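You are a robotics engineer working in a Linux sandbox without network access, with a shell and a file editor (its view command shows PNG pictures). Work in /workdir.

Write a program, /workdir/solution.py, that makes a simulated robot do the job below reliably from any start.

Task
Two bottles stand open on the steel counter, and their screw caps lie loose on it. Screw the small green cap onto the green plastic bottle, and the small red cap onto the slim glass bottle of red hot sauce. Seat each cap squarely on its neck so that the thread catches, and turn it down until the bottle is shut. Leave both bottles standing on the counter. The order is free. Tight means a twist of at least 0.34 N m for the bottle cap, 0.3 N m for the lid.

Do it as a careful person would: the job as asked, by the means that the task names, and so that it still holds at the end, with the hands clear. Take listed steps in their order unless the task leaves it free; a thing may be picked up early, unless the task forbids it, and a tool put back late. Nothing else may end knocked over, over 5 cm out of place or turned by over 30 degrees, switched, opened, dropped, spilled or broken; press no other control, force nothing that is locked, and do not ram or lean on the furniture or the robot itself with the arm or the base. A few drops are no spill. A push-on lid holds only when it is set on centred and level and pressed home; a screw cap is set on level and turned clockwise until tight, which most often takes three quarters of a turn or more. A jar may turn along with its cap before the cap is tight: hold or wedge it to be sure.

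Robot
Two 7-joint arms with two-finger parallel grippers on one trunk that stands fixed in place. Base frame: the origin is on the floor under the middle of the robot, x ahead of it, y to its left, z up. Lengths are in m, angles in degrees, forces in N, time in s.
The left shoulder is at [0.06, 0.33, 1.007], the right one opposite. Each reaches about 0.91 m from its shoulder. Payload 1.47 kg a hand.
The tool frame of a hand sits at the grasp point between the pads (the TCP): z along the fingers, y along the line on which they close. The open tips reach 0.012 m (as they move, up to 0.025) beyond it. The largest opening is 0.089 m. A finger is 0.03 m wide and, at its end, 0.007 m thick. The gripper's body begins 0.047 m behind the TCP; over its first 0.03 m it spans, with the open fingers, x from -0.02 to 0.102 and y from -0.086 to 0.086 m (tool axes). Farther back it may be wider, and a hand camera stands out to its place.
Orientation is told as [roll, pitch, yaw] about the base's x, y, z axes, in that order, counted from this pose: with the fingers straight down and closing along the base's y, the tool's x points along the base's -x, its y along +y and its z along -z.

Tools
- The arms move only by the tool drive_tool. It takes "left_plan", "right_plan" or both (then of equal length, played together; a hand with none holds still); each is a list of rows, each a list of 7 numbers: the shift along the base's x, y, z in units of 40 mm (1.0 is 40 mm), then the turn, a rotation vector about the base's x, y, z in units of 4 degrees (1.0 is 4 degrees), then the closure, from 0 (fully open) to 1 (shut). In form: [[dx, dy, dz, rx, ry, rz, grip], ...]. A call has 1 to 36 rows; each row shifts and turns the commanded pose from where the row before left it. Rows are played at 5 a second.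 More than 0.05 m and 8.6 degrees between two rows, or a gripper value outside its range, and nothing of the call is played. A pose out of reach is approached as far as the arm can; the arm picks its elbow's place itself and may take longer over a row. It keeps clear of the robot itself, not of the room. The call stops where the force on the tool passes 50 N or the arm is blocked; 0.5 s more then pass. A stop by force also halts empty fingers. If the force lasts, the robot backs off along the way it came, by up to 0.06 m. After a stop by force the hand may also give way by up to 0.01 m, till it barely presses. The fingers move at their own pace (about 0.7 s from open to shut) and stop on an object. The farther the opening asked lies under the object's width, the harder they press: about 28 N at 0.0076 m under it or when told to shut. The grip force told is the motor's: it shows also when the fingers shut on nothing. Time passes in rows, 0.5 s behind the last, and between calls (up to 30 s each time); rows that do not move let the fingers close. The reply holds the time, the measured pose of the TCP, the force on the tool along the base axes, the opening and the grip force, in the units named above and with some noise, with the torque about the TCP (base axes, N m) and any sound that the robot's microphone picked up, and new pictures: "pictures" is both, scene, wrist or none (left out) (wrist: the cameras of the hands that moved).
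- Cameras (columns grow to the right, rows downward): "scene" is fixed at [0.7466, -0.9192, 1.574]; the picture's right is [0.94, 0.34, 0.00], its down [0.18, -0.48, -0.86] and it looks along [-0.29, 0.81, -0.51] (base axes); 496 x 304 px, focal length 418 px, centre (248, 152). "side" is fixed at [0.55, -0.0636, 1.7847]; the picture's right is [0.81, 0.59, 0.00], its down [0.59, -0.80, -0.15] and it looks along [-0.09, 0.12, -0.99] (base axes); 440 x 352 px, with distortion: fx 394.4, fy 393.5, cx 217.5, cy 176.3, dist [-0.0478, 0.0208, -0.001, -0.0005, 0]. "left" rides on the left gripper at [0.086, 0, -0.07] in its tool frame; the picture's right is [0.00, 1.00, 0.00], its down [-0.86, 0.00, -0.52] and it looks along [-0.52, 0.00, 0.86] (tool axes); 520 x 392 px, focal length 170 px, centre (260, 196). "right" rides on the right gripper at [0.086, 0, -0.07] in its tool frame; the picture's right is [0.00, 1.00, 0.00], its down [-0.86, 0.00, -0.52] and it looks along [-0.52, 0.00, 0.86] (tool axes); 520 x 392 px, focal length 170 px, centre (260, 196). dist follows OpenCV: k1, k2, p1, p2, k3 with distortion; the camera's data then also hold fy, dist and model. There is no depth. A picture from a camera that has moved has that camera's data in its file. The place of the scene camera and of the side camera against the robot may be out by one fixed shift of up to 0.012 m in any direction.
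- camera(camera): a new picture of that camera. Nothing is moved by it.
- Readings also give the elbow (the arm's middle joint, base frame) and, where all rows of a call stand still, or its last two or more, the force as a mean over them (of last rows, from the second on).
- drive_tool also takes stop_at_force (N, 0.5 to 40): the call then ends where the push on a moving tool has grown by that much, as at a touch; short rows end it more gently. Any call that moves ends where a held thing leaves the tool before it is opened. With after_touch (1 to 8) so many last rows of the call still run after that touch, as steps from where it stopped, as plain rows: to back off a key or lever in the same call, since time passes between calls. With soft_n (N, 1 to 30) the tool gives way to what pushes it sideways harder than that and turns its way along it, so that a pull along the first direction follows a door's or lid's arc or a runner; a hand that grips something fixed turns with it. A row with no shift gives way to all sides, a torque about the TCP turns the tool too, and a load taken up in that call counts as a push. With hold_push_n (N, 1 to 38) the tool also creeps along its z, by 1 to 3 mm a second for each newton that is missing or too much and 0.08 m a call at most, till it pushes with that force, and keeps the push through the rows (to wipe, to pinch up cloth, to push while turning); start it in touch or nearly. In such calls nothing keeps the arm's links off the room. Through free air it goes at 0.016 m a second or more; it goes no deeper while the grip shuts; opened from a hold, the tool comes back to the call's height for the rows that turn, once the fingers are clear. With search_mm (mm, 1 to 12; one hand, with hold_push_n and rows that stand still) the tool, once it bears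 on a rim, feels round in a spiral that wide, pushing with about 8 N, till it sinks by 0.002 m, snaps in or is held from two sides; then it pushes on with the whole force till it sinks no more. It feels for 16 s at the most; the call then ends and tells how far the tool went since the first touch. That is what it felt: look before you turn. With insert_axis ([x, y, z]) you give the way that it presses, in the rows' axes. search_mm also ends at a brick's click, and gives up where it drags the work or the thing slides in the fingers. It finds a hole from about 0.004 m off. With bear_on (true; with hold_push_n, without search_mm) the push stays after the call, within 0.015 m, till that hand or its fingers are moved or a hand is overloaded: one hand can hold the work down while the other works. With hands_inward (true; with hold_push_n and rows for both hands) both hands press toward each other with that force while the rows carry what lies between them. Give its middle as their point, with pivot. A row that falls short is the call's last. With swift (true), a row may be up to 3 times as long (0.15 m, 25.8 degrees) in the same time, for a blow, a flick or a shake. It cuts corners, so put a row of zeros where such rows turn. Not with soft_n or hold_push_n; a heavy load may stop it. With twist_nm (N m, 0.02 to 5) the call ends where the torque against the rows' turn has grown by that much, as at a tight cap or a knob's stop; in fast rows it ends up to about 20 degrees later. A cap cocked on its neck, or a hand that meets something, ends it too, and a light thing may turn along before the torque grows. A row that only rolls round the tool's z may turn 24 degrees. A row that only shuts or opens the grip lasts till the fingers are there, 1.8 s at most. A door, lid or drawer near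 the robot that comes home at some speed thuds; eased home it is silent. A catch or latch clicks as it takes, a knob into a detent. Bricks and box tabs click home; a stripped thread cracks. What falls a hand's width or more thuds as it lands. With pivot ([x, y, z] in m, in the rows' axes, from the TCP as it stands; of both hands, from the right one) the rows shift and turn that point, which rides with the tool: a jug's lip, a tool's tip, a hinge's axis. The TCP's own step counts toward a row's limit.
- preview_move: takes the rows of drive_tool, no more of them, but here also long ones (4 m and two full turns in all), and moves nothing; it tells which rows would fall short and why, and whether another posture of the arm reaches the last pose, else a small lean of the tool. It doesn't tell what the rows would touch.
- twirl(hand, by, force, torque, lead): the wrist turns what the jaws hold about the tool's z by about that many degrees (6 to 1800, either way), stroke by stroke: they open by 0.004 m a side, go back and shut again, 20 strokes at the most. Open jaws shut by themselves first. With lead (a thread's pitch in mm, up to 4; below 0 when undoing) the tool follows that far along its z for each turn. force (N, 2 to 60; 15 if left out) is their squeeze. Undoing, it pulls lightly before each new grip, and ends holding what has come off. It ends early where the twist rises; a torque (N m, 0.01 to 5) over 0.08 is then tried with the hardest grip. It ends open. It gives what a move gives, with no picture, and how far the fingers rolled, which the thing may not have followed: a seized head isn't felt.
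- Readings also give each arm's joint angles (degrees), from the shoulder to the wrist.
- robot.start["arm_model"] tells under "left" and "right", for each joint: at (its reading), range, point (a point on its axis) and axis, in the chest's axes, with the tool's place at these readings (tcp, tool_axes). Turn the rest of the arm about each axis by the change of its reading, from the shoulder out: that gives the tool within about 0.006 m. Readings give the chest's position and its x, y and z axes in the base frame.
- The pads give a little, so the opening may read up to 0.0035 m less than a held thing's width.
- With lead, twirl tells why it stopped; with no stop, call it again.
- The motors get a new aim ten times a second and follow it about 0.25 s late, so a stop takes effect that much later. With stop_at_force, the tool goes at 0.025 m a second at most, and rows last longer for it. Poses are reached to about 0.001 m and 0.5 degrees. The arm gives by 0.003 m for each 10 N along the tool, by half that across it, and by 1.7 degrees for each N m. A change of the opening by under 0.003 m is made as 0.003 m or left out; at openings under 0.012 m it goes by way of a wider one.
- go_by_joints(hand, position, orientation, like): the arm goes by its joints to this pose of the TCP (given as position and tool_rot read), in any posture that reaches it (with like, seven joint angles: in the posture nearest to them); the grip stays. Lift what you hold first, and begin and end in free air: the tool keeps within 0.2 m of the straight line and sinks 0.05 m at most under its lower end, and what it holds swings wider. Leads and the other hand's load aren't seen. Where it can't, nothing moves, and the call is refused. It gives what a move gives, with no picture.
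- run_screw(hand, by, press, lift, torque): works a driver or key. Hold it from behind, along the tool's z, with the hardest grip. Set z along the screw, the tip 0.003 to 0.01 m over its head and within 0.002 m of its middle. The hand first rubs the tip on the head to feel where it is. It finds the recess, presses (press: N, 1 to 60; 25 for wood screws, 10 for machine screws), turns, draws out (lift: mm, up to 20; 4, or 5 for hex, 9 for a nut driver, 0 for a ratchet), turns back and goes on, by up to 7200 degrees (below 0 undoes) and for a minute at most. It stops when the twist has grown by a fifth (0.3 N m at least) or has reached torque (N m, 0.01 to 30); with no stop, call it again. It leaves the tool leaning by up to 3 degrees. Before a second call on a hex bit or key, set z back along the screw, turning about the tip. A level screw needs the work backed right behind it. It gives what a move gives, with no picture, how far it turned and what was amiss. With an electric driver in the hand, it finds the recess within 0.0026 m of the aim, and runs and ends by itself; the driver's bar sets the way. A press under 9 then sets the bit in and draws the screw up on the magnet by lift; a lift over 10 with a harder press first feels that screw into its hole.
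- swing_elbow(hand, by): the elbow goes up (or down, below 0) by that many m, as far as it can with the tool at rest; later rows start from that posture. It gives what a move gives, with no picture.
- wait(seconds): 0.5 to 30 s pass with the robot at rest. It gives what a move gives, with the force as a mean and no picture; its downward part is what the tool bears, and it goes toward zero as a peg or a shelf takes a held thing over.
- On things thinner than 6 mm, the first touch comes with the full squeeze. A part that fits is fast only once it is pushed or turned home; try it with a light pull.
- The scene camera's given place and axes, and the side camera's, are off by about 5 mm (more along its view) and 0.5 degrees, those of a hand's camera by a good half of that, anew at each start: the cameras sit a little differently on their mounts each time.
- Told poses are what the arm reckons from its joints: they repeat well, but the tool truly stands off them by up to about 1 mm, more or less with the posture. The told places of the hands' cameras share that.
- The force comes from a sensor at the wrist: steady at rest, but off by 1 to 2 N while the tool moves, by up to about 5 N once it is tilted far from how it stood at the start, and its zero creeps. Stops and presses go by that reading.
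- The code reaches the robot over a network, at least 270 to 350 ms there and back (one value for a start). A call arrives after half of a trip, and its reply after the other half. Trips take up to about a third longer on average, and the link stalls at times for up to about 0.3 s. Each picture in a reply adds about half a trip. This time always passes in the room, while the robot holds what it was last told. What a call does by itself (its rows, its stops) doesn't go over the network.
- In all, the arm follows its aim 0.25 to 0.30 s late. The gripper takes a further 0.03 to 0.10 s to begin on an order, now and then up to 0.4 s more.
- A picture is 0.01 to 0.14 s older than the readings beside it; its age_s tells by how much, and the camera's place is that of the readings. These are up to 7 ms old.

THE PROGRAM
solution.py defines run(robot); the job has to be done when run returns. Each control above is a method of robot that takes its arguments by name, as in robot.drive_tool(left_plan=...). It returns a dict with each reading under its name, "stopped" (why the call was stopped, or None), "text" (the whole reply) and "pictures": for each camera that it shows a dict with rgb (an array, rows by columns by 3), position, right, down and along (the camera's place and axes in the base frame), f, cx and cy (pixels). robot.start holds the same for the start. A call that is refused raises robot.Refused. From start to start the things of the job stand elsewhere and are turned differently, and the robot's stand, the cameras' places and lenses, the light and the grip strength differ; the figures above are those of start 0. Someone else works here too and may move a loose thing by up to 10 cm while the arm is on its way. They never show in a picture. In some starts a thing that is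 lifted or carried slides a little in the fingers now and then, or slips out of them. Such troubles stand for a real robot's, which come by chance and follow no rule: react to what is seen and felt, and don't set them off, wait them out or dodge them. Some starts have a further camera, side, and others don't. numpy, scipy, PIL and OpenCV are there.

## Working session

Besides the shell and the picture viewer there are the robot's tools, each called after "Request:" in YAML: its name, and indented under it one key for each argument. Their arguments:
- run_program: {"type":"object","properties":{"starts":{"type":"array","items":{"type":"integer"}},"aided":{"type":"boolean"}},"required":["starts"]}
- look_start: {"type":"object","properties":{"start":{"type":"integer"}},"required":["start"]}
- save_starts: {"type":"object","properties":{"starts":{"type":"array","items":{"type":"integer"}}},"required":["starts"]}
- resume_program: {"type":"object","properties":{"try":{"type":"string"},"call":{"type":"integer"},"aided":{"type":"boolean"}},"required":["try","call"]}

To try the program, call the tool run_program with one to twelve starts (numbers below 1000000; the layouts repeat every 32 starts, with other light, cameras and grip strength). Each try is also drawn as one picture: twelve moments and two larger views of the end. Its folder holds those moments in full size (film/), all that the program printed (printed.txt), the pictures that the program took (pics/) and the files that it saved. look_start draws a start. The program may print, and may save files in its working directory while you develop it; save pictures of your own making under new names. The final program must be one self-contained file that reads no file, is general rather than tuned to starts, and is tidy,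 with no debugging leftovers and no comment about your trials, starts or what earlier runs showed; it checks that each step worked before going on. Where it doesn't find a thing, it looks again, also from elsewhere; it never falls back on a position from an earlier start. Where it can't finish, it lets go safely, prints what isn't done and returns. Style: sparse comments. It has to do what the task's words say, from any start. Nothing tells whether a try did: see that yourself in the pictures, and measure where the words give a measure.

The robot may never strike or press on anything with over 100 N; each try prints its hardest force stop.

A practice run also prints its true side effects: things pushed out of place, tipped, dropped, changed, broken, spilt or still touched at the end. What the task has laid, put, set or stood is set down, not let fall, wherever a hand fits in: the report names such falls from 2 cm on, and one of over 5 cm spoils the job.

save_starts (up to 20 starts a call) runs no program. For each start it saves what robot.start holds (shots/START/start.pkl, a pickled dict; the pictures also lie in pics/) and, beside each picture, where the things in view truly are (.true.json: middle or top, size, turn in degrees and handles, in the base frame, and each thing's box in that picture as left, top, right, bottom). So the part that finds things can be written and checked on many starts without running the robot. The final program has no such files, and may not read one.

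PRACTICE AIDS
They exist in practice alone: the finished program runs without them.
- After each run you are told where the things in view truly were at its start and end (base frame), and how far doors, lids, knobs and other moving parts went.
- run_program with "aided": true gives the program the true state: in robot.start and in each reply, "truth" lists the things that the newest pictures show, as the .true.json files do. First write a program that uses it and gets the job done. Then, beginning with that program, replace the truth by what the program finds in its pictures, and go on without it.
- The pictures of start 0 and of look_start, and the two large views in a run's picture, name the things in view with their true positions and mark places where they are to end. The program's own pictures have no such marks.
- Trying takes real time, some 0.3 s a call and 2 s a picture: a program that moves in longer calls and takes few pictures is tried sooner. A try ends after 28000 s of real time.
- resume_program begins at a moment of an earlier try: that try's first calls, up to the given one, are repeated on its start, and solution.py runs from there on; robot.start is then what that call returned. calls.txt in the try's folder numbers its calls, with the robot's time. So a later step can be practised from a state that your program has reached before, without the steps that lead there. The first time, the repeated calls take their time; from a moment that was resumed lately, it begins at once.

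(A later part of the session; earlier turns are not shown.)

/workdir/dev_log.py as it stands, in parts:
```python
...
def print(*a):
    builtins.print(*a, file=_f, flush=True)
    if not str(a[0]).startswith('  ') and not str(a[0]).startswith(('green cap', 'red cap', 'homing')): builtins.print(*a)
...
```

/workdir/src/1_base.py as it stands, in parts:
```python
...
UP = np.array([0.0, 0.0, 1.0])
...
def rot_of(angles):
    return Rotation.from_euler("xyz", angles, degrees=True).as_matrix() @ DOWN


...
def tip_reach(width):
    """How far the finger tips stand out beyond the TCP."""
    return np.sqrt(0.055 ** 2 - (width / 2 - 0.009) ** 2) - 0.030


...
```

```bash
cd /workdir && cat src/4_job.py; cat src/dev_log.py 2>/dev/null || cat dev_log.py
```

```text
class Bot:
    """The robot's controls, with its latest readings."""

    def __init__(self, robot):
        self.robot, self.now = robot, dict(robot.start)
        self.closure = {hand: 0.0 for hand in OTHER}

    def call(self, control, **arguments):
        reply = getattr(self.robot, control)(**arguments)
        self.now.update(reply)
        return reply

    def position(self, hand):
        return np.array(self.now[hand + "_position"])

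    def rotation(self, hand):
        return rot_of(self.now[hand + "_tool_rot"])

    def width(self, hand):
        return self.now[hand + "_grip_width"]

    def view(self, hand):
        return View(self.now["pictures"][hand], self.position(hand), self.rotation(hand), self.width(hand))

    def look(self, hand):
        self.call("camera", camera=hand)
        return self.view(hand)

    def drive(self, hand, shift=(0, 0, 0), turn=(0, 0, 0), rows=1, **stops):
        """Plays a straight move in equal rows; returns why it was stopped, if it was."""
        row = [*(np.divide(shift, 0.04 * rows).tolist() + np.divide(turn, 4 * rows).tolist()), self.closure[hand]]
        for done in range(0, rows, 36):
            plan = {hand + "_plan": [row] * min(36, rows - done)}
            stopped = self.call("drive_tool", pictures="none", **plan, **stops)["stopped"]
            if stopped:
                return stopped
        return None

    def move(self, hand, p, R=None, spin=0.0, step=0.025):
        """Goes straight to a pose, or to a point while spinning about the vertical."""
        shift, turn = p - self.position(hand), spin * UP
        if R is not None:
            turn = Rotation.from_matrix(R @ self.rotation(hand).T).as_rotvec(degrees=True)
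        stopped = self.drive(hand, shift, turn, int(max(norm(shift) / step, norm(turn) / 8)) + 1)
        if norm(p - self.position(hand)) > 0.005:
            raise Trouble(f"the {hand} hand fell short: {stopped}")

    def lower(self, hand, depth, force):
        """Goes down gently; tells whether something was touched."""
        return self.drive(hand, -depth * UP, rows=int(depth / 0.0015) + 1, stop_at_force=force) is not None

    def grip(self, hand, opening):
        self.closure[hand] = float(1 - opening / OPEN)
        self.drive(hand)
        return self.width(hand)

    def swing(self, hand, body):
        """Goes by the joints to a planned posture."""
        try:
            self.call("go_by_joints", hand=hand, position=body.p.tolist(), orientation=angles_of(body.R).tolist(),
                      like=np.degrees(body.q).tolist())
        except self.robot.Refused as refusal:
            raise Trouble(f"the {hand} arm can't swing: {refusal}")
        if norm(body.p - self.position(hand)) > 0.01:
            raise Trouble(f"the {hand} arm stopped in its swing: {self.now['stopped']}")


class Job:
    def __init__(self, robot):
        self.bot, self.plan, self.eyes = Bot(robot), Planner(robot.start), Eyes()
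        self.todo = list(PAIRS)
        self.moved = {pair: np.zeros(3) for pair in PAIRS}

    def park(self, hand):
        self.bot.swing(hand, self.plan.parked[hand])

    def survey(self, views):
        """Finds the bottles and the loose caps, from more and more places."""
        wanted = [pair.bottle for pair in PAIRS] + [pair.cap for pair in self.todo]
        for x, y in ((0.58, 0.19), (0.44, 0.22), (0.58, 0.40), (0.40, 0.42)):
            for hand, arm in self.plan.arms.items():
                self.bot.swing(hand, Body(arm, arm.posture(np.array([x, y * arm.side, 1.14]), top_rot(180)), OPEN))
                views.append(self.bot.look(hand))
            found = self.eyes.survey(views, wanted) if len(views) >= 4 else {}
            if len(found) == len(wanted):
                break
        for hand in OTHER:
            self.park(hand)
        self.plan.at = found
        self.plan.widen()

    def confirm(self, hand, thing):
        """Looks again at a thing that the hand is nearing."""
        foot = self.eyes.locate(self.bot.look(hand), thing, self.plan.at[thing])
        if foot is None:
            raise Trouble(f"the {thing.name} is no longer where it was")
        self.plan.at[thing] = foot
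        return foot

    def close_on_bottle(self, hold):
        pair = hold.pair
        self.bot.move(hold.hand, pair.grip_point(self.confirm(hold.hand, pair.bottle), hold.R), hold.R)
        if abs(self.bot.grip(hold.hand, 0) - pair.hold_width) > 0.005:
            raise Trouble(f"the {pair.bottle.name} is not between the fingers")

    def carry_bottle(self, hold, place):
        """Takes the held bottle to place, stands it there and opens the fingers."""
        bot, hand, bottle = self.bot, hold.hand, hold.pair.bottle
        offset = bot.position(hand) - self.plan.at[bottle]
        try:
            bot.move(hand, bot.position(hand) + hold.lift * UP, hold.R, step=0.004)
            bot.move(hand, place + offset + hold.lift * UP, hold.R, step=0.012)
        finally:
            foot = at_height(bot.position(hand) - offset, COUNTER)
            self.moved[hold.pair] += foot - self.plan.at[bottle]
            self.plan.at[bottle] = foot
            bot.lower(hand, hold.lift + 0.004, 3)
            bot.grip(hand, OPEN)

    @contextmanager
    def holding(self, hold):
        """Takes the bottle from the side to its place, and leaves it standing whatever happens."""
        bot, hand, pair, ahead = self.bot, hold.hand, hold.pair, hold.R[:, 2]
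        bot.swing(hand, Body(self.plan.arms[hand], hold.way[-1], OPEN))
        try:
            for back in (BACK, BACK / 2, 0):
                point = pair.grip_point(self.confirm(hand, pair.bottle), hold.R)
                bot.move(hand, point - back * ahead, hold.R, step=0.025 if back == BACK else 0.012)
            self.close_on_bottle(hold)
            origin = self.plan.at[pair.bottle]
            if hold.lift:
                self.carry_bottle(hold, hold.place)
                if hold.pick:
                    self.close_on_bottle(hold)
            yield
            if hold.pick and norm(hold.place - origin) > ASTRAY:
                self.carry_bottle(hold, origin)
        finally:
            bot.grip(hand, OPEN)
            p = bot.position(hand)
            p -= ahead * max(0, BACK + (p - self.plan.at[pair.bottle]) @ (ahead * (1, 1, 0)) + DEEP)
            bot.move(hand, p, hold.R, step=0.015)
            bot.move(hand, at_height(p, COUNTER + pair.hold_height + RISE), hold.R)
            self.park(hand)

    def take_cap(self, hold):
        bot, hand, cap, R = self.bot, hold.pick.hand, hold.pair.cap, top_rot(hold.pick.yaw)
        bot.grip(hand, PICK_OPENING)
        for up in (0.10, 0.03, 0.006):
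            bot.move(hand, pick_point(self.confirm(hand, cap)) + up * UP, R, step=0.025 if up > 0.02 else 0.008)
        point = pick_point(self.confirm(hand, cap))
        bot.move(hand, point + 0.006 * UP, R)
        idle = bot.now[hand + "_wrist_force"][2]
        if not bot.lower(hand, 0.014, 3) or abs(bot.position(hand)[2] - point[2]) > 0.006:
            raise Trouble(f"the fingers did not find the counter round the {cap.name}")
        print("   touch", bot.position(hand)[2] - point[2], bot.now[hand + "_wrist_force"])
        give = 0 * max(0, bot.now[hand + "_wrist_force"][2] - idle)
        bot.move(hand, at_height(point, bot.position(hand)[2] + give + 0.0015), R)
        print("   risen", bot.position(hand)[2] - point[2], bot.now[hand + "_wrist_force"])
        if abs(bot.grip(hand, 0) - 2 * cap.radius) > 0.003:
            raise Trouble(f"the {cap.name} is not between the fingers")
        print("   closed", bot.position(hand)[2] - point[2], bot.now[hand + "_wrist_force"])

    def carry_cap(self, hold, goal, spin):
        bot, hand, height = self.bot, hold.pick.hand, hold.pick.height
        bot.move(hand, at_height(bot.position(hand), height), step=0.018)
        bot.move(hand, at_height(goal, height), spin=spin)
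        bot.look(hand)

    def held_cap(self, hold):
        """Where the holder's camera sees the edge of the carried cap."""
        bot, hand, cap = self.bot, hold.pick.hand, hold.pair.cap
        guess = bot.position(hand) - tip_reach(2 * cap.radius) * UP
        edge = self.eyes.cap(bot.look(hold.hand), hold.pair, guess)
        if edge is None or abs(bot.width(hand) - 2 * cap.radius) > 0.003:
            raise Trouble(f"the {cap.name} has left the fingers")
        return edge

    def seat_cap(self, hold, rim):
        """Brings the cap over the rim by eye, and lets it down onto the thread by touch."""
        bot, hand, pair = self.bot, hold.pick.hand, hold.pair
        R = top_rot(hold.pick.yaw + hold.pick.spin)
        for _ in range(3):
            for _ in range(5):
                miss = rim + 0.008 * UP - self.held_cap(hold)
                if norm(miss[:2]) < 0.0008 and abs(miss[2]) < 0.004:
                    break
                bot.move(hand, bot.position(hand) + miss, R, step=0.01)
            start = bot.position(hand)
            on_rim = start[2] - 0.008 + miss[2]
            bot.lower(hand, start[2] - on_rim + pair.seated + 0.004, 3)
            print("   depth", on_rim - bot.position(hand)[2])
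            if on_rim - bot.position(hand)[2] < 0.004:
                bot.drive(hand, rows=3, hold_push_n=6, search_mm=5)
                print("   searched", on_rim - bot.position(hand)[2], bot.position(hand) - start)
            if abs(on_rim - bot.position(hand)[2] - pair.seated) < 0.003:
                return
            bot.move(hand, at_height(bot.position(hand), start[2]), R, step=0.008)
        raise Trouble(f"the {pair.cap.name} does not go over the neck")

    def tighten(self, hold, rim):
        bot, hand, pair = self.bot, hold.pick.hand, hold.pair
        bot.grip(hand, TWIRL_OPENING)
        edge = self.eyes.cap(bot.look(hold.hand), pair, rim - pair.seated * UP)
        print("   seated", edge - rim)
        bot.move(hand, at_height(bot.position(hand), rim[2] - pair.seated + 0.003 + tip_reach(2 * pair.cap.radius)))
        bot.look(hand)
        reply = bot.call("twirl", hand=hand, by=540, force=15, torque=pair.tight + 0.09, lead=3)
        print("   twirl", reply["stopped"], reply.get("fingers rolled"), reply.get("strokes"))
        edge = self.eyes.cap(bot.look(hold.hand), pair, rim - pair.shut * UP)
        print("   shut", edge - rim)

    def shut(self, hold):
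        bot, hand, pair = self.bot, hold.pick.hand, hold.pair
        rim = self.eyes.rim(bot.look(hold.hand), pair, self.plan.at[pair.bottle] + pair.bottle.height * UP)
        bot.swing(hand, hold.pick.bodies[-1])
        try:
            self.take_cap(hold)
            self.carry_cap(hold, rim, hold.pick.spin)
            bot.move(hand, pair.hover_point(rim - pair.bottle.height * UP), step=0.01)
            self.seat_cap(hold, rim)
            self.tighten(hold, rim)
            self.todo.remove(pair)
            del self.plan.at[pair.cap]
        finally:
            bot.grip(hand, PICK_OPENING)
            bot.move(hand, at_height(bot.position(hand), pair.hover_point(hold.place)[2] + AWAY))
            bot.grip(hand, OPEN)
            self.park(hand)

    def tidy(self):
        """Puts back the bottles that were moved aside."""
        for pair in 2 * PAIRS:
            if norm(self.moved[pair]) > ASTRAY:
                hold = self.plan.homing(pair, self.plan.at[pair.bottle] - self.moved[pair])
                print("homing", pair.bottle.name, hold and (hold.hand, hold.yaw), self.moved[pair])
                if hold:
                    with self.holding(hold):
                        pass

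    def run(self):
        views = [self.bot.view(hand) for hand in OTHER]
        for hand, side in SIDE.items():
            p = self.bot.position(hand)
            self.bot.move(hand, np.array([p[0], side * max(side * p[1], 0.22), p[2]]))
        for _ in range(2):
            try:
                self.survey(views)
                while self.todo:
                    hold = self.plan.next_step(self.todo)
                    print(hold.pair.cap.name, hold.hand, hold.yaw, hold.place - self.plan.at[hold.pair.bottle], bool(hold.pick))
                    with self.holding(hold):
                        if hold.pick:
                            self.shut(hold)
                self.tidy()
                break
            except Trouble as trouble:
                print("Starting over:", trouble)
                views = []


def run(robot):
    Job(robot).run()


import pickle, builtins
_f = open('dev.txt', 'w'); LOUD = []
def print(*a):
    builtins.print(*a, file=_f, flush=True)
    if not str(a[0]).startswith('  ') and not str(a[0]).startswith(('green cap', 'red cap', 'homing')): builtins.print(*a)
np.set_printoptions(precision=4, suppress=True, linewidth=200)
NM = {'lime juice bottle': PAIRS[0].bottle, 'bottle cap': PAIRS[0].cap, 'hot sauce bottle': PAIRS[1].bottle, 'lid': PAIRS[1].cap}
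TRUTH, LOG, NOW = {}, [], {}
def _note(reply):
    for t in reply.get('truth') or []:
        if t['name'] in NM:
            old = TRUTH.get(NM[t['name']])
            near = min(norm(np.subtract((NOW['bot'].now if 'bot' in NOW else reply)[h + '_position'], t['centre'])) for h in OTHER) < 0.04
            if old and norm(np.subtract(old['centre'], t['centre'])[:2]) > 0.01 and not near and t['centre'][2] < 0.9:
                print('(truth: %s %s -> %s at t=%s)' % (t['name'], old['centre'], t['centre'], reply.get('time_s')))
            TRUTH[NM[t['name']]] = t
_call, _view, _init = Bot.call, Bot.view, Bot.__init__
def call(self, control, **kw):
    reply = _call(self, control, **kw); NOW['closed'] = 1; NOW['n'] = NOW.get('n', 0) + 1; _note(reply)
    st = reply.get('stopped')
    if st and 'as much as was asked' not in st: print('   [stop] call', NOW['n'], 't', reply['time_s'], control, st[:150])
    if 'sound' in reply and reply['sound']: print('   [sound]', NOW['n'], reply['sound'])
    return reply
def init(self, robot):
    _init(self, robot); _note(robot.start); NOW['bot'] = self
def view(self, hand):
    v = _view(self, hand); pic = self.now['pictures'][hand]
    v.index = len(LOG); v.truth = {k.name: t for k, t in TRUTH.items()}
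    LOG.append(dict(hand=hand, call=NOW.get('n', 0), pic={k: x for k, x in pic.items() if k != 'rgb'}, png=cv2.imencode('.png', np.asarray(pic['rgb']))[1], uses=[],
                    now={k: x for k, x in self.now.items() if k not in ('pictures', 'arm_model', 'text')}, truth=v.truth))
    return v
Bot.call, Bot.view, Bot.__init__ = call, view, init
def _foot(thing):
    t = TRUTH[thing]; return np.array(t['centre']) - thing.height / 2 * UP
def _wrap(name):
    real = getattr(Eyes, name, None)
    def method(self, v, what, *a, **k):
        out = real(self, v, what, *a, **k) if real and not USE_TRUTH else AIDED[name](v, what, *a)
        for w in v if isinstance(v, list) else [v]:
            LOG[w.index]['uses'].append((name, [t.name for t in what] if isinstance(what, list) else getattr(what, 'cap', what).name, [np.array(x) for x in a if isinstance(x, np.ndarray)],
                                         {t.name: x for t, x in out.items()} if isinstance(out, dict) else out))
        return out
    setattr(Eyes, name, method)
def _locate(v, thing, guess):
    f = at_height(_foot(thing), COUNTER); return f if norm(f - guess) < 0.02 else None
def _cap(v, pair, guess):
    f = _foot(pair.cap); return f if norm(f - guess) < 0.02 else None
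AIDED = dict(survey=lambda v, wanted: {t: at_height(_foot(t), COUNTER) + np.r_[np.random.normal(0, 0.002, 2), 0] for t in wanted if t in TRUTH}, locate=_locate, cap=_cap,
             rim=lambda v, pair, guess: at_height(_foot(pair.bottle), COUNTER + pair.bottle.height))
for _n in AIDED: _wrap(_n)
_run = run
def run(robot):
    try: _run(robot)
    finally:
        pickle.dump(LOG, open('log.pkl', 'wb'))
        for pair in PAIRS:
            b, c = TRUTH.get(pair.bottle), TRUTH.get(pair.cap)
            if b and c and (abs(c['centre'][2] - pair.cap.height / 2 - COUNTER - pair.bottle.height + pair.shut) > 0.0011 or c['tilt'] > 1): print('NOT SHUT?', c['name'], c['centre'], c['tilt'])
        print('end t', NOW['bot'].now['time_s'], 'calls', NOW['n'], 'pics', len(LOG))
```

```bash
cd /workdir; cat crop.py; ls runs | tail -50; cat runs/017_start13/dev.txt; ls runs/017_start13 runs/017_start13/pics | head -60
```

```text
import sys, cv2, numpy as np
# usage: crop.py out scale file[:x0,y0,x1,y1] ...
out=sys.argv[1]; sc=float(sys.argv[2]); ims=[]
for a in sys.argv[3:]:
    f,_,b=a.partition(':'); im=cv2.imread(f)
    if b:
        x0,y0,x1,y1=map(int,b.split(',')); im=im[y0:y1,x0:x1]
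    ims.append(cv2.resize(im,None,fx=sc,fy=sc,interpolation=cv2.INTER_CUBIC))
rows=[];cur=[];w=0
for im in ims:
    if cur and w+im.shape[1]>1600: rows.append(cur);cur=[];w=0
    cur.append(im);w+=im.shape[1]
rows.append(cur)
W=max(sum(i.shape[1] for i in r) for r in rows)
R=[]
for r in rows:
    h=max(i.shape[0] for i in r)
    x=np.hstack([cv2.copyMakeBorder(i,0,h-i.shape[0],0,0,0) for i in r])
    R.append(cv2.copyMakeBorder(x,0,0,0,W-x.shape[1],0))
cv2.imwrite(out,np.vstack(R))
003_start0
004_start0
005_start0
006_start0
007_start0
008_start0
009_start0
010_start0
011_start0
012_start0
013_start1
013_start10
013_start11
013_start12
013_start2
013_start3
013_start4
013_start5
013_start6
013_start7
013_start8
013_start9
014_start9
016_start9
017_start13
017_start14
017_start15
017_start16
017_start17
017_start18
017_start19
017_start20
017_start21
017_start22
017_start23
017_start24
red cap right 75.0 [ 0.   -0.05  0.  ] True
   touch -0.00038834458788883364 [-0.9, -0.4, 0.6]
   risen 0.0008116554121111452 [-0.5, -0.1, -0.4]
   closed 0.0013116554121112012 [-0.2, 0.3, -0.2]
   depth 0.011250000000000204
   seated [ 0.      0.     -0.0112]
   [stop] call 54 t 98.2 twirl the twist at the wrist rose to the torque asked for
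   twirl the twist at the wrist rose to the torque asked for 224.0 3
   shut [ 0.     -0.001  -0.0142]
green cap left -25.0 [ 0.    -0.075  0.   ] True
   touch 0.0003116554121112003 [-0.2, -0.2, 0.2]
   risen 0.0012116554121112122 [-0.5, -0.3, 0.0]
   closed 0.0017116554121111571 [0.1, 0.5, 0.9]
   depth 0.009800000000000031
   seated [ 0.      0.     -0.0101]
   [stop] call 118 t 220.0 twirl the twist at the wrist rose to the torque asked for
   twirl the twist at the wrist rose to the torque asked for 259.0 4
   shut [-0.001   0.     -0.0131]
end t 244.7 calls 131 pics 40
runs/017_start13:
calls.txt
dev.txt
film
film.png
log.pkl
pics
printed.txt
solution.py

runs/017_start13/pics:
000_left.json
000_left.png
000_right.json
000_right.png
000_scene.json
000_scene.png
000_side.json
000_side.png
005_left.json
005_left.png
007_right.json
007_right.png
013_right.json
013_right.png
015_right.json
015_right.png
018_right.json
018_right.png
020_right.json
020_right.png
029_right.json
029_right.png
033_right.json
033_right.png
036_left.json
036_left.png
039_left.json
039_left.png
041_left.json
041_left.png
043_left.json
043_left.png
052_left.json
052_left.png
054_right.json
054_right.png
057_right.json
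057_right.png
059_right.json
059_right.png
063_right.json
063_right.png
065_left.json
065_left.png
068_right.json
068_right.png
086_left.json
086_left.png
088_left.json
```

```bash
cd /workdir && cat > ds.py <<'EOF'
import pickle, glob, cv2, numpy as np
np.set_printoptions(precision=4, suppress=True, linewidth=200)
def load(run):
    L = pickle.load(open(f'/workdir/runs/{run}/log.pkl','rb'))
    for e in L:
        e['pic']['rgb'] = cv2.imdecode(e['png'], cv2.IMREAD_UNCHANGED); e['run']=run
    return L
def runs(*prefixes):
    return sorted([p.split('/')[-2] for pre in prefixes for p in glob.glob(f'/workdir/runs/{pre}*/log.pkl')], key=lambda r:(r[:3],int(r.split('start')[1])))
def sheet(ims, out, width=1600, labels=None):
    rows=[];cur=[];w=0
    for k,im in enumerate(ims):
        im=np.ascontiguousarray(im)
        if labels: cv2.putText(im,str(labels[k]),(3,14),cv2.FONT_HERSHEY_SIMPLEX,0.45,(0,0,0),3); cv2.putText(im,str(labels[k]),(3,14),cv2.FONT_HERSHEY_SIMPLEX,0.45,(255,255,0),1)
        if cur and w+im.shape[1]>width: rows.append(cur);cur=[];w=0
        cur.append(im);w+=im.shape[1]
    rows.append(cur)
    W=max(sum(i.shape[1] for i in r) for r in rows); R=[]
    for r in rows:
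        h=max(i.shape[0] for i in r)
        x=np.hstack([cv2.copyMakeBorder(i,0,h-i.shape[0],0,0,0) for i in r])
        R.append(cv2.copyMakeBorder(x,0,0,0,W-x.shape[1],0))
    cv2.imwrite(out,np.vstack(R)[...,::-1])
EOF
python - <<'EOF'
from ds import *
L=load('017_start13')
for i,e in enumerate(L): print(i,e['hand'],e['call'],[(u[0],u[1]) for u in e['uses']], e['now'][e['hand']+'_grip_width'])
print({k:v for k,v in L[0]['pic'].items() if k!='rgb'})
print(L[5]['truth'])
sheet([cv2.resize(e['pic']['rgb'],None,fx=0.75,fy=0.75,interpolation=cv2.INTER_AREA) for e in L[:20]],'v/a.png',labels=list(range(20)))
EOF
```

```text
0 left 0 [('survey', ['green bottle', 'hot sauce bottle', 'green cap', 'red cap'])] 0.0888
1 right 0 [('survey', ['green bottle', 'hot sauce bottle', 'green cap', 'red cap'])] 0.0888
2 left 4 [('survey', ['green bottle', 'hot sauce bottle', 'green cap', 'red cap'])] 0.0888
3 right 6 [('survey', ['green bottle', 'hot sauce bottle', 'green cap', 'red cap'])] 0.0888
4 right 10 [('locate', 'hot sauce bottle')] 0.0888
5 right 12 [('locate', 'hot sauce bottle')] 0.0888
6 right 14 [('locate', 'hot sauce bottle')] 0.0888
7 right 16 [('locate', 'hot sauce bottle')] 0.0888
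8 right 23 [('locate', 'hot sauce bottle')] 0.0888
9 right 26 [('rim', 'red cap')] 0.0447
10 left 29 [('locate', 'red cap')] 0.0459
11 left 31 [('locate', 'red cap')] 0.0459
12 left 33 [('locate', 'red cap')] 0.0465
13 left 35 [('locate', 'red cap')] 0.0459
14 left 42 [] 0.0276
15 right 44 [('cap', 'red cap')] 0.0447
16 right 46 [('cap', 'red cap')] 0.0447
17 right 48 [('cap', 'red cap')] 0.0447
18 right 51 [('cap', 'red cap')] 0.0447
19 left 53 [] 0.0396
20 right 55 [('cap', 'red cap')] 0.0441
21 left 69 [('locate', 'green bottle')] 0.0888
22 left 71 [('locate', 'green bottle')] 0.0888
23 left 73 [('locate', 'green bottle')] 0.0888
24 left 75 [('locate', 'green bottle')] 0.0888
25 left 82 [('locate', 'green bottle')] 0.0888
26 left 85 [('rim', 'green cap')] 0.0648
27 right 88 [('locate', 'green cap')] 0.0459
28 right 90 [('locate', 'green cap')] 0.0459
29 right 92 [('locate', 'green cap')] 0.0459
30 right 94 [('locate', 'green cap')] 0.0459
31 right 101 [] 0.0288
32 left 103 [('cap', 'green cap')] 0.0648
33 left 105 [('cap', 'green cap')] 0.0648
34 left 107 [('cap', 'green cap')] 0.0648
35 left 109 [('cap', 'green cap')] 0.0648
36 left 111 [('cap', 'green cap')] 0.0648
37 left 115 [('cap', 'green cap')] 0.0648
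38 right 117 [] 0.0399
39 left 119 [('cap', 'green cap')] 0.0648
{'position': array([0.2848, 0.1291, 1.255 ]), 'right': array([-0.0009,  1.    , -0.0009]), 'down': array([0.8555, 0.0012, 0.5178]), 'along': array([ 0.5178, -0.0003, -0.8555]), 'f': 170.0, 'cx': 260.0, 'cy': 196.0, 'age_s': 0.042}
{'green bottle': {'name': 'lime juice bottle', 'centre': [0.479, -0.261, 0.871], 'size': [0.066, 0.064, 0.143], 'yaw': -36.0, 'tilt': 0, 'foot_top_z': [0.8, 0.943]}, 'hot sauce bottle': {'name': 'hot sauce bottle', 'centre': [0.611, 0.235, 0.891], 'size': [0.046, 0.046, 0.183], 'yaw': -145.0, 'tilt': 0, 'foot_top_z': [0.8, 0.983]}, 'red cap': {'name': 'lid', 'centre': [0.53, 0.28, 0.809], 'size': [0.028, 0.028, 0.018], 'yaw': 180.0, 'tilt': 0, 'foot_top_z': [0.8, 0.818]}, 'green cap': {'name': 'bottle cap', 'centre': [0.53, -0.18, 0.808], 'size': [0.029, 0.029, 0.016], 'yaw': 180.0, 'tilt': 0, 'foot_top_z': [0.8, 0.816]}}
```

View /workdir/v/a.png

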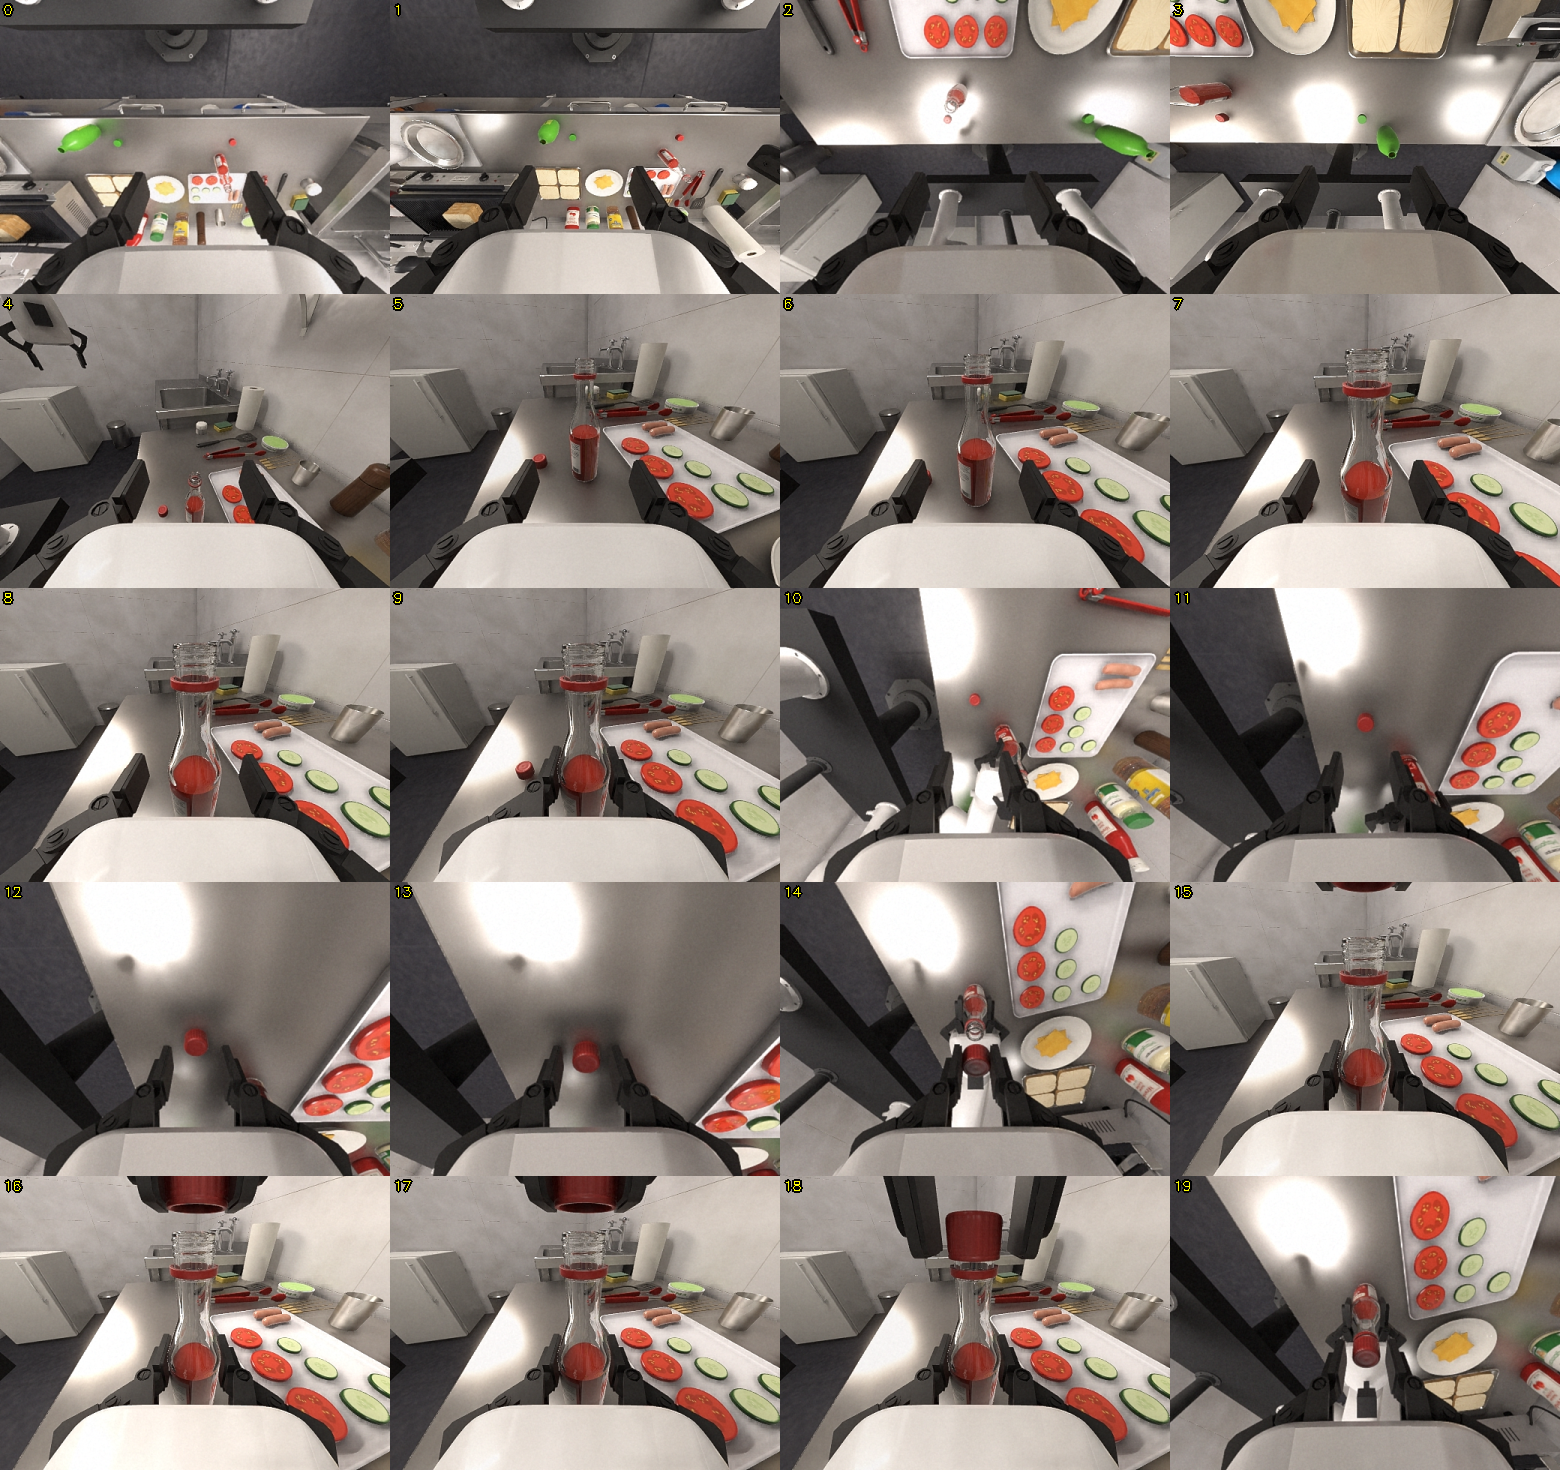

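```bash
cd /workdir && python - <<'EOF'
from ds import *
L=load('017_start13')
idx=[21,22,23,24,26,27,28,30,31,33,37,38]
sheet([cv2.resize(L[i]['pic']['rgb'],None,fx=0.75,fy=0.75,interpolation=cv2.INTER_AREA) for i in idx],'v/a.png',labels=idx)
EOF
```

```text
(no output)
```

View /workdir/v/a.png

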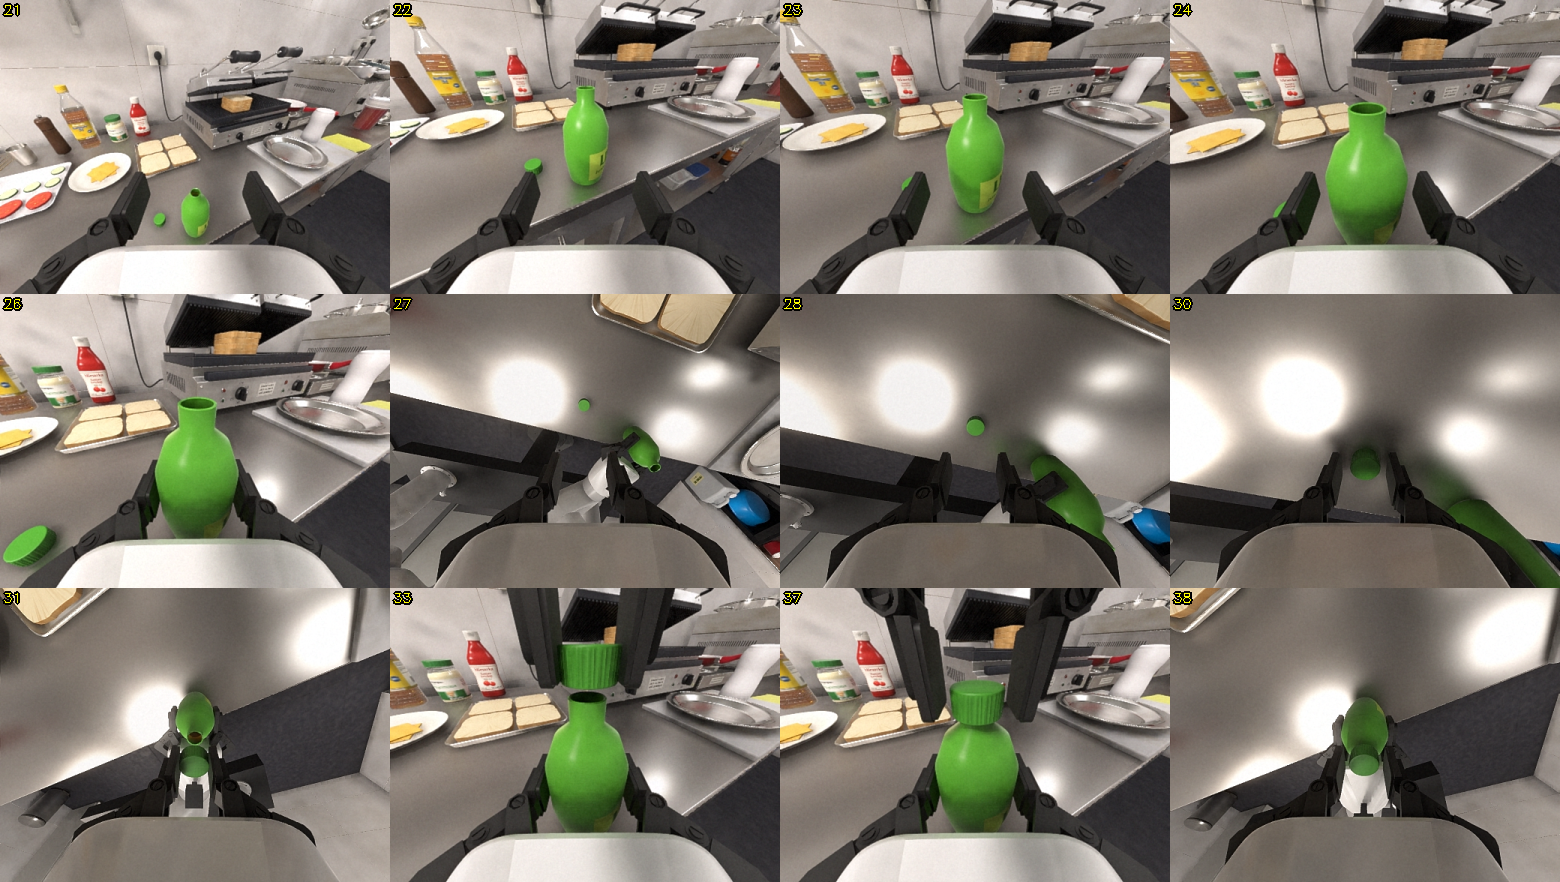

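```bash
cd /workdir && python - <<'EOF'
from ds import *
L=load('017_start13')
z=lambda i,x0,y0,x1,y1,s: cv2.resize(L[i]['pic']['rgb'][y0:y1,x0:x1],None,fx=s,fy=s,interpolation=cv2.INTER_NEAREST)
sheet([z(17,195,0,325,140,4),z(33,195,50,325,190,4),z(13,200,190,320,290,4),z(22,100,200,220,330,4),z(30,190,190,330,320,4),z(31,210,180,310,290,5)],'v/a.png')
EOF
```

```text
(no output)
```

View /workdir/v/a.png

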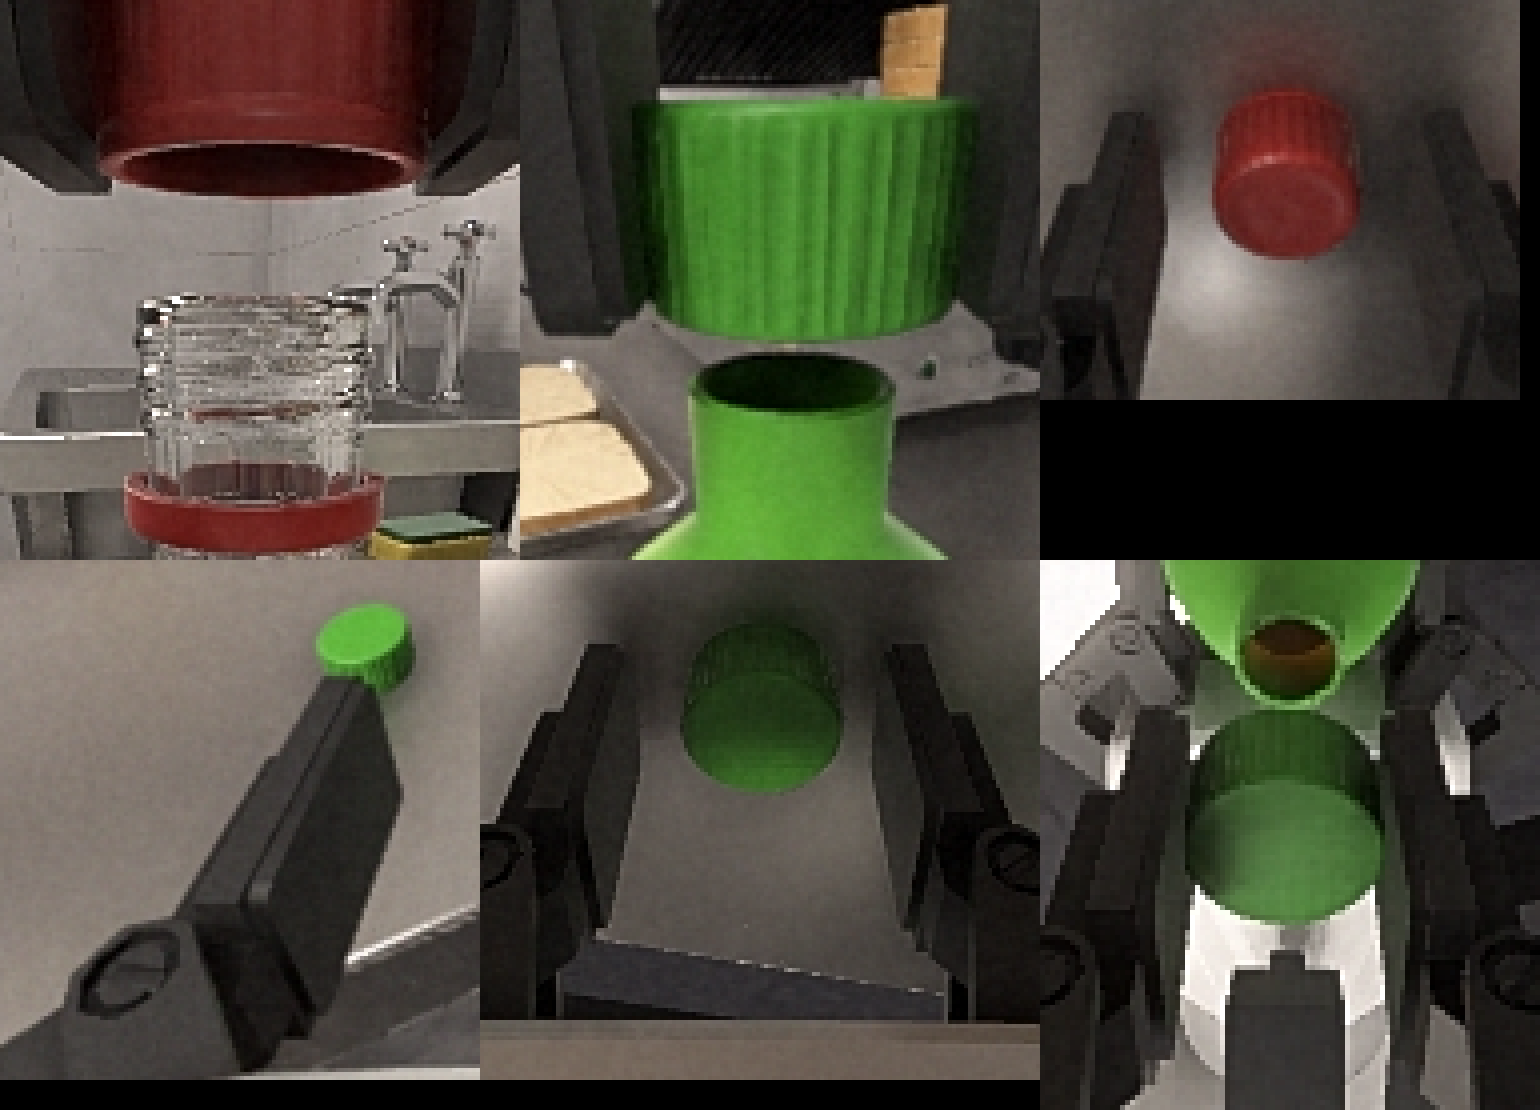

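```bash
cd /workdir && cat > see0.py <<'EOF'
exec(open('/workdir/src/1_base.py').read())
from scipy.ndimage import gaussian_filter1d
STEP = 0.0002

def unit(v):
    return v / norm(v, axis=-1, keepdims=True)

def lathe(profile, foot, axis=UP):
    """Convex pieces, given by their corners, that make up a round thing."""
    u = unit(np.cross(axis, (0.6, 0.48, 0.64)))
    a = np.radians(np.arange(0, 360, 10))[:, None]
    circle = np.cos(a) * u + np.sin(a) * np.cross(axis, u)
    rings = [foot + z * axis + r * circle for z, r in profile]
    return [np.vstack(pair) for pair in zip(rings, rings[1:])]

def box(low, high):
    return np.array(list(product(*zip(low, high))))

class View:
    def __init__(self, picture, p, R, width):
        self.p, self.R, self.width = p, R, width
        self.told = np.array(picture["position"], float)
        self.eye = self.told.copy()
        self.axes = np.array([picture[k] for k in ("right", "down", "along")], float)
        self.f, self.centre = picture["f"], np.array([picture["cx"], picture["cy"]]) - 0.5
        rgb = np.asarray(picture["rgb"], np.float32)
        grey = rgb[::4, ::4].reshape(-1, 3) + 1
        cast = np.median(grey / grey.mean(1, keepdims=True), axis=0)
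        r, g, b = cv2.split(rgb / cast.astype(np.float32))
        self.light = (r + g + b) / 3
        self.chroma = {"red": r - np.maximum(g, b), "green": g - np.maximum(r, b), "dark": -self.light}
        self.lin = {"red": r - (g + b) / 2, "green": g - (r + b) / 2, "dark": -self.light}
        self.sat = {c: self.chroma[c] / (np.maximum(r, g) + 15) for c in ("red", "green")}

    def project(self, points):
        local = (points - self.eye) @ self.axes.T
        return self.centre + self.f * local[..., :2] / np.maximum(local[..., 2:], 0.005)

    def sample(self, image, points):
        x, y = np.moveaxis(self.project(points), -1, 0)
        return map_coordinates(image, [y, x], order=1, mode="nearest")

    def cone(self, corners):
        """The corners on a convex piece's outline, and the outward normals of the planes of sight between them."""
        ring = corners[cv2.convexHull(self.project(corners).astype(np.float32), returnPoints=False).ravel()]
        ring = np.vstack([ring, ring[:1]])
        normals = unit(np.cross(ring[:-1] - self.eye, ring[1:] - self.eye))
        return ring, normals * np.sign((self.eye - corners.mean(0)) @ normals.T)[:, None]

    def outline(self, pieces, screens=(), spacing=2.0):
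        cones = [self.cone(piece) for piece in pieces]
        points, normals = [], []
        for ring, planes in cones:
            run = np.r_[0, np.cumsum(norm(np.diff(self.project(ring), axis=0), axis=1))]
            at = np.interp(np.linspace(0, run[-1], int(np.clip(run[-1] / spacing, 16, 200)), endpoint=False), run, range(len(run)))
            i, part = at.astype(int), (at % 1)[:, None]
            points.append(ring[i] * (1 - part) + ring[i + 1] * part)
            normals.append(planes[i])
        points, normals = np.vstack(points), np.vstack(normals)
        x, y = self.project(points).T
        keep = (x > 3) & (x < self.light.shape[1] - 4) & (y > 3) & (y < 300)
        for _, planes in cones + [self.cone(s) for s in screens]:
            keep &= ((points + 0.0005 * normals - self.eye) @ planes.T).max(1) > 0
        return points[keep], normals[keep]

    def pixel(self, points):
        return np.mean((points - self.eye) @ self.axes[2]) / self.f

    def edges(self, image, points, normals, reach, floor):
        t = np.arange(-int(reach / STEP), int(reach / STEP) + 1) * STEP
        values = self.sample(image, points[:, None] + t[:, None] * normals[:, None])
        sigma = max(0.8 * self.pixel(points) / STEP, 0.8)
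        drop = -gaussian_filter1d(values, sigma, order=1, mode="nearest") * 3 * sigma
        return drop / (np.abs(drop).max(1, keepdims=True) + floor)

def best_shift(strength, normals, reach):
    """The shift, within reach along each axis, that lays the most outline points on edges."""
    middle, rows = strength.shape[1] // 2, np.arange(len(strength))
    best, span = np.zeros(3), np.array(reach, float)
    count = 21 if (span > 0).sum() < 3 else 13
    while span.max() > 0.00015:
        shifts = best + np.array(list(product(*(np.linspace(-s, s, count if s else 1) for s in span))))
        at = np.clip(shifts @ normals.T / STEP + middle, 0, 2 * middle - 0.001)
        i = at.astype(int)
        score = (strength[rows, i] * (1 - at + i) + strength[rows, i + 1] * (at - i)).mean(1)
        best, span, count = shifts[score.argmax()], span * 3 / count, 9
    return best, score.max()

def fit(views, shape, colour, reach, ch='lin', screens=None, floor=10, rounds=2):
    shift = np.zeros(3); reach=np.array(reach,float)
    for _ in range(rounds):
        S, N = [], []
        for v in views:
            p, n = v.outline([piece + shift for piece in shape(v)], screens(v) if screens else ())
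            if len(p) > 5:
                S.append(v.edges(getattr(v, ch)[colour], p, n, 1.3 * reach.max() + 0.003, floor)); N.append(n)
        if not S: return None, 0
        d, score = best_shift(np.vstack(S), np.vstack(N), reach)
        shift += d; reach = np.minimum(reach, 0.002)
    return shift, score

def fingers(v, X=0.015, T=0.007, dz=0.0, dy=0.0, L=0.03):
    y, tip = v.width / 2 + dy, tip_reach(v.width) + dz
    return [v.p + box((-X, s * y, tip - L), (X, s * (y + T), tip)) @ v.R.T for s in (-1, 1)]

def mk(e):
    h = e['hand']
    return View(e['pic'], np.array(e['now'][h + '_position']), rot_of(e['now'][h + '_tool_rot']), e['now'][h + '_grip_width'])

def draw(v, rgb, pts, sc=4, pad=20, cols=((255,255,0),(0,255,255),(255,0,255))):
    uv = v.project(np.vstack(pts)); x0, y0 = np.maximum(uv.min(0).astype(int) - pad, 0); x1, y1 = uv.max(0).astype(int) + pad
    im = cv2.resize(rgb[y0:y1, x0:x1], None, fx=sc, fy=sc, interpolation=cv2.INTER_CUBIC)
    for P, c in zip(pts, cols):
        for x, y in v.project(P): cv2.circle(im, (int(round((x - x0 + .5) * sc - .5)), int(round((y - y0 + .5) * sc - .5))), 1, c, -1)
    return im
EOF
python - <<'EOF'
from ds import *
exec(open('see0.py').read())
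L=load('017_start13'); ims=[]
for i in (22,5,12,30):
    v=mk(L[i]); print(v.R.T@(v.told-v.p))
    d,s=fit([v],fingers,'dark',[.007]*3)
    print(i,d@v.R,s)
    ims.append(draw(v,L[i]['pic']['rgb'],[v.outline(fingers(v))[0],v.outline([f+d for f in fingers(v)])[0]],sc=5,pad=10))
sheet(ims,'v/a.png')
EOF
```

```text
[ 0.0866 -0.0003 -0.0695]
22 [-0.0015  0.0013 -0.0004] 0.381383015363583
[ 0.0868 -0.0012 -0.07  ]
5 [-0.     -0.0022  0.0047] 0.5066955665929223
[ 0.0865  0.0002 -0.0697]
12 [-0.0026  0.0015  0.0006] 0.3290914122865328
[ 0.0853 -0.0006 -0.0708]
30 [-0.0015 -0.0015  0.004 ] 0.39609012326569637
```

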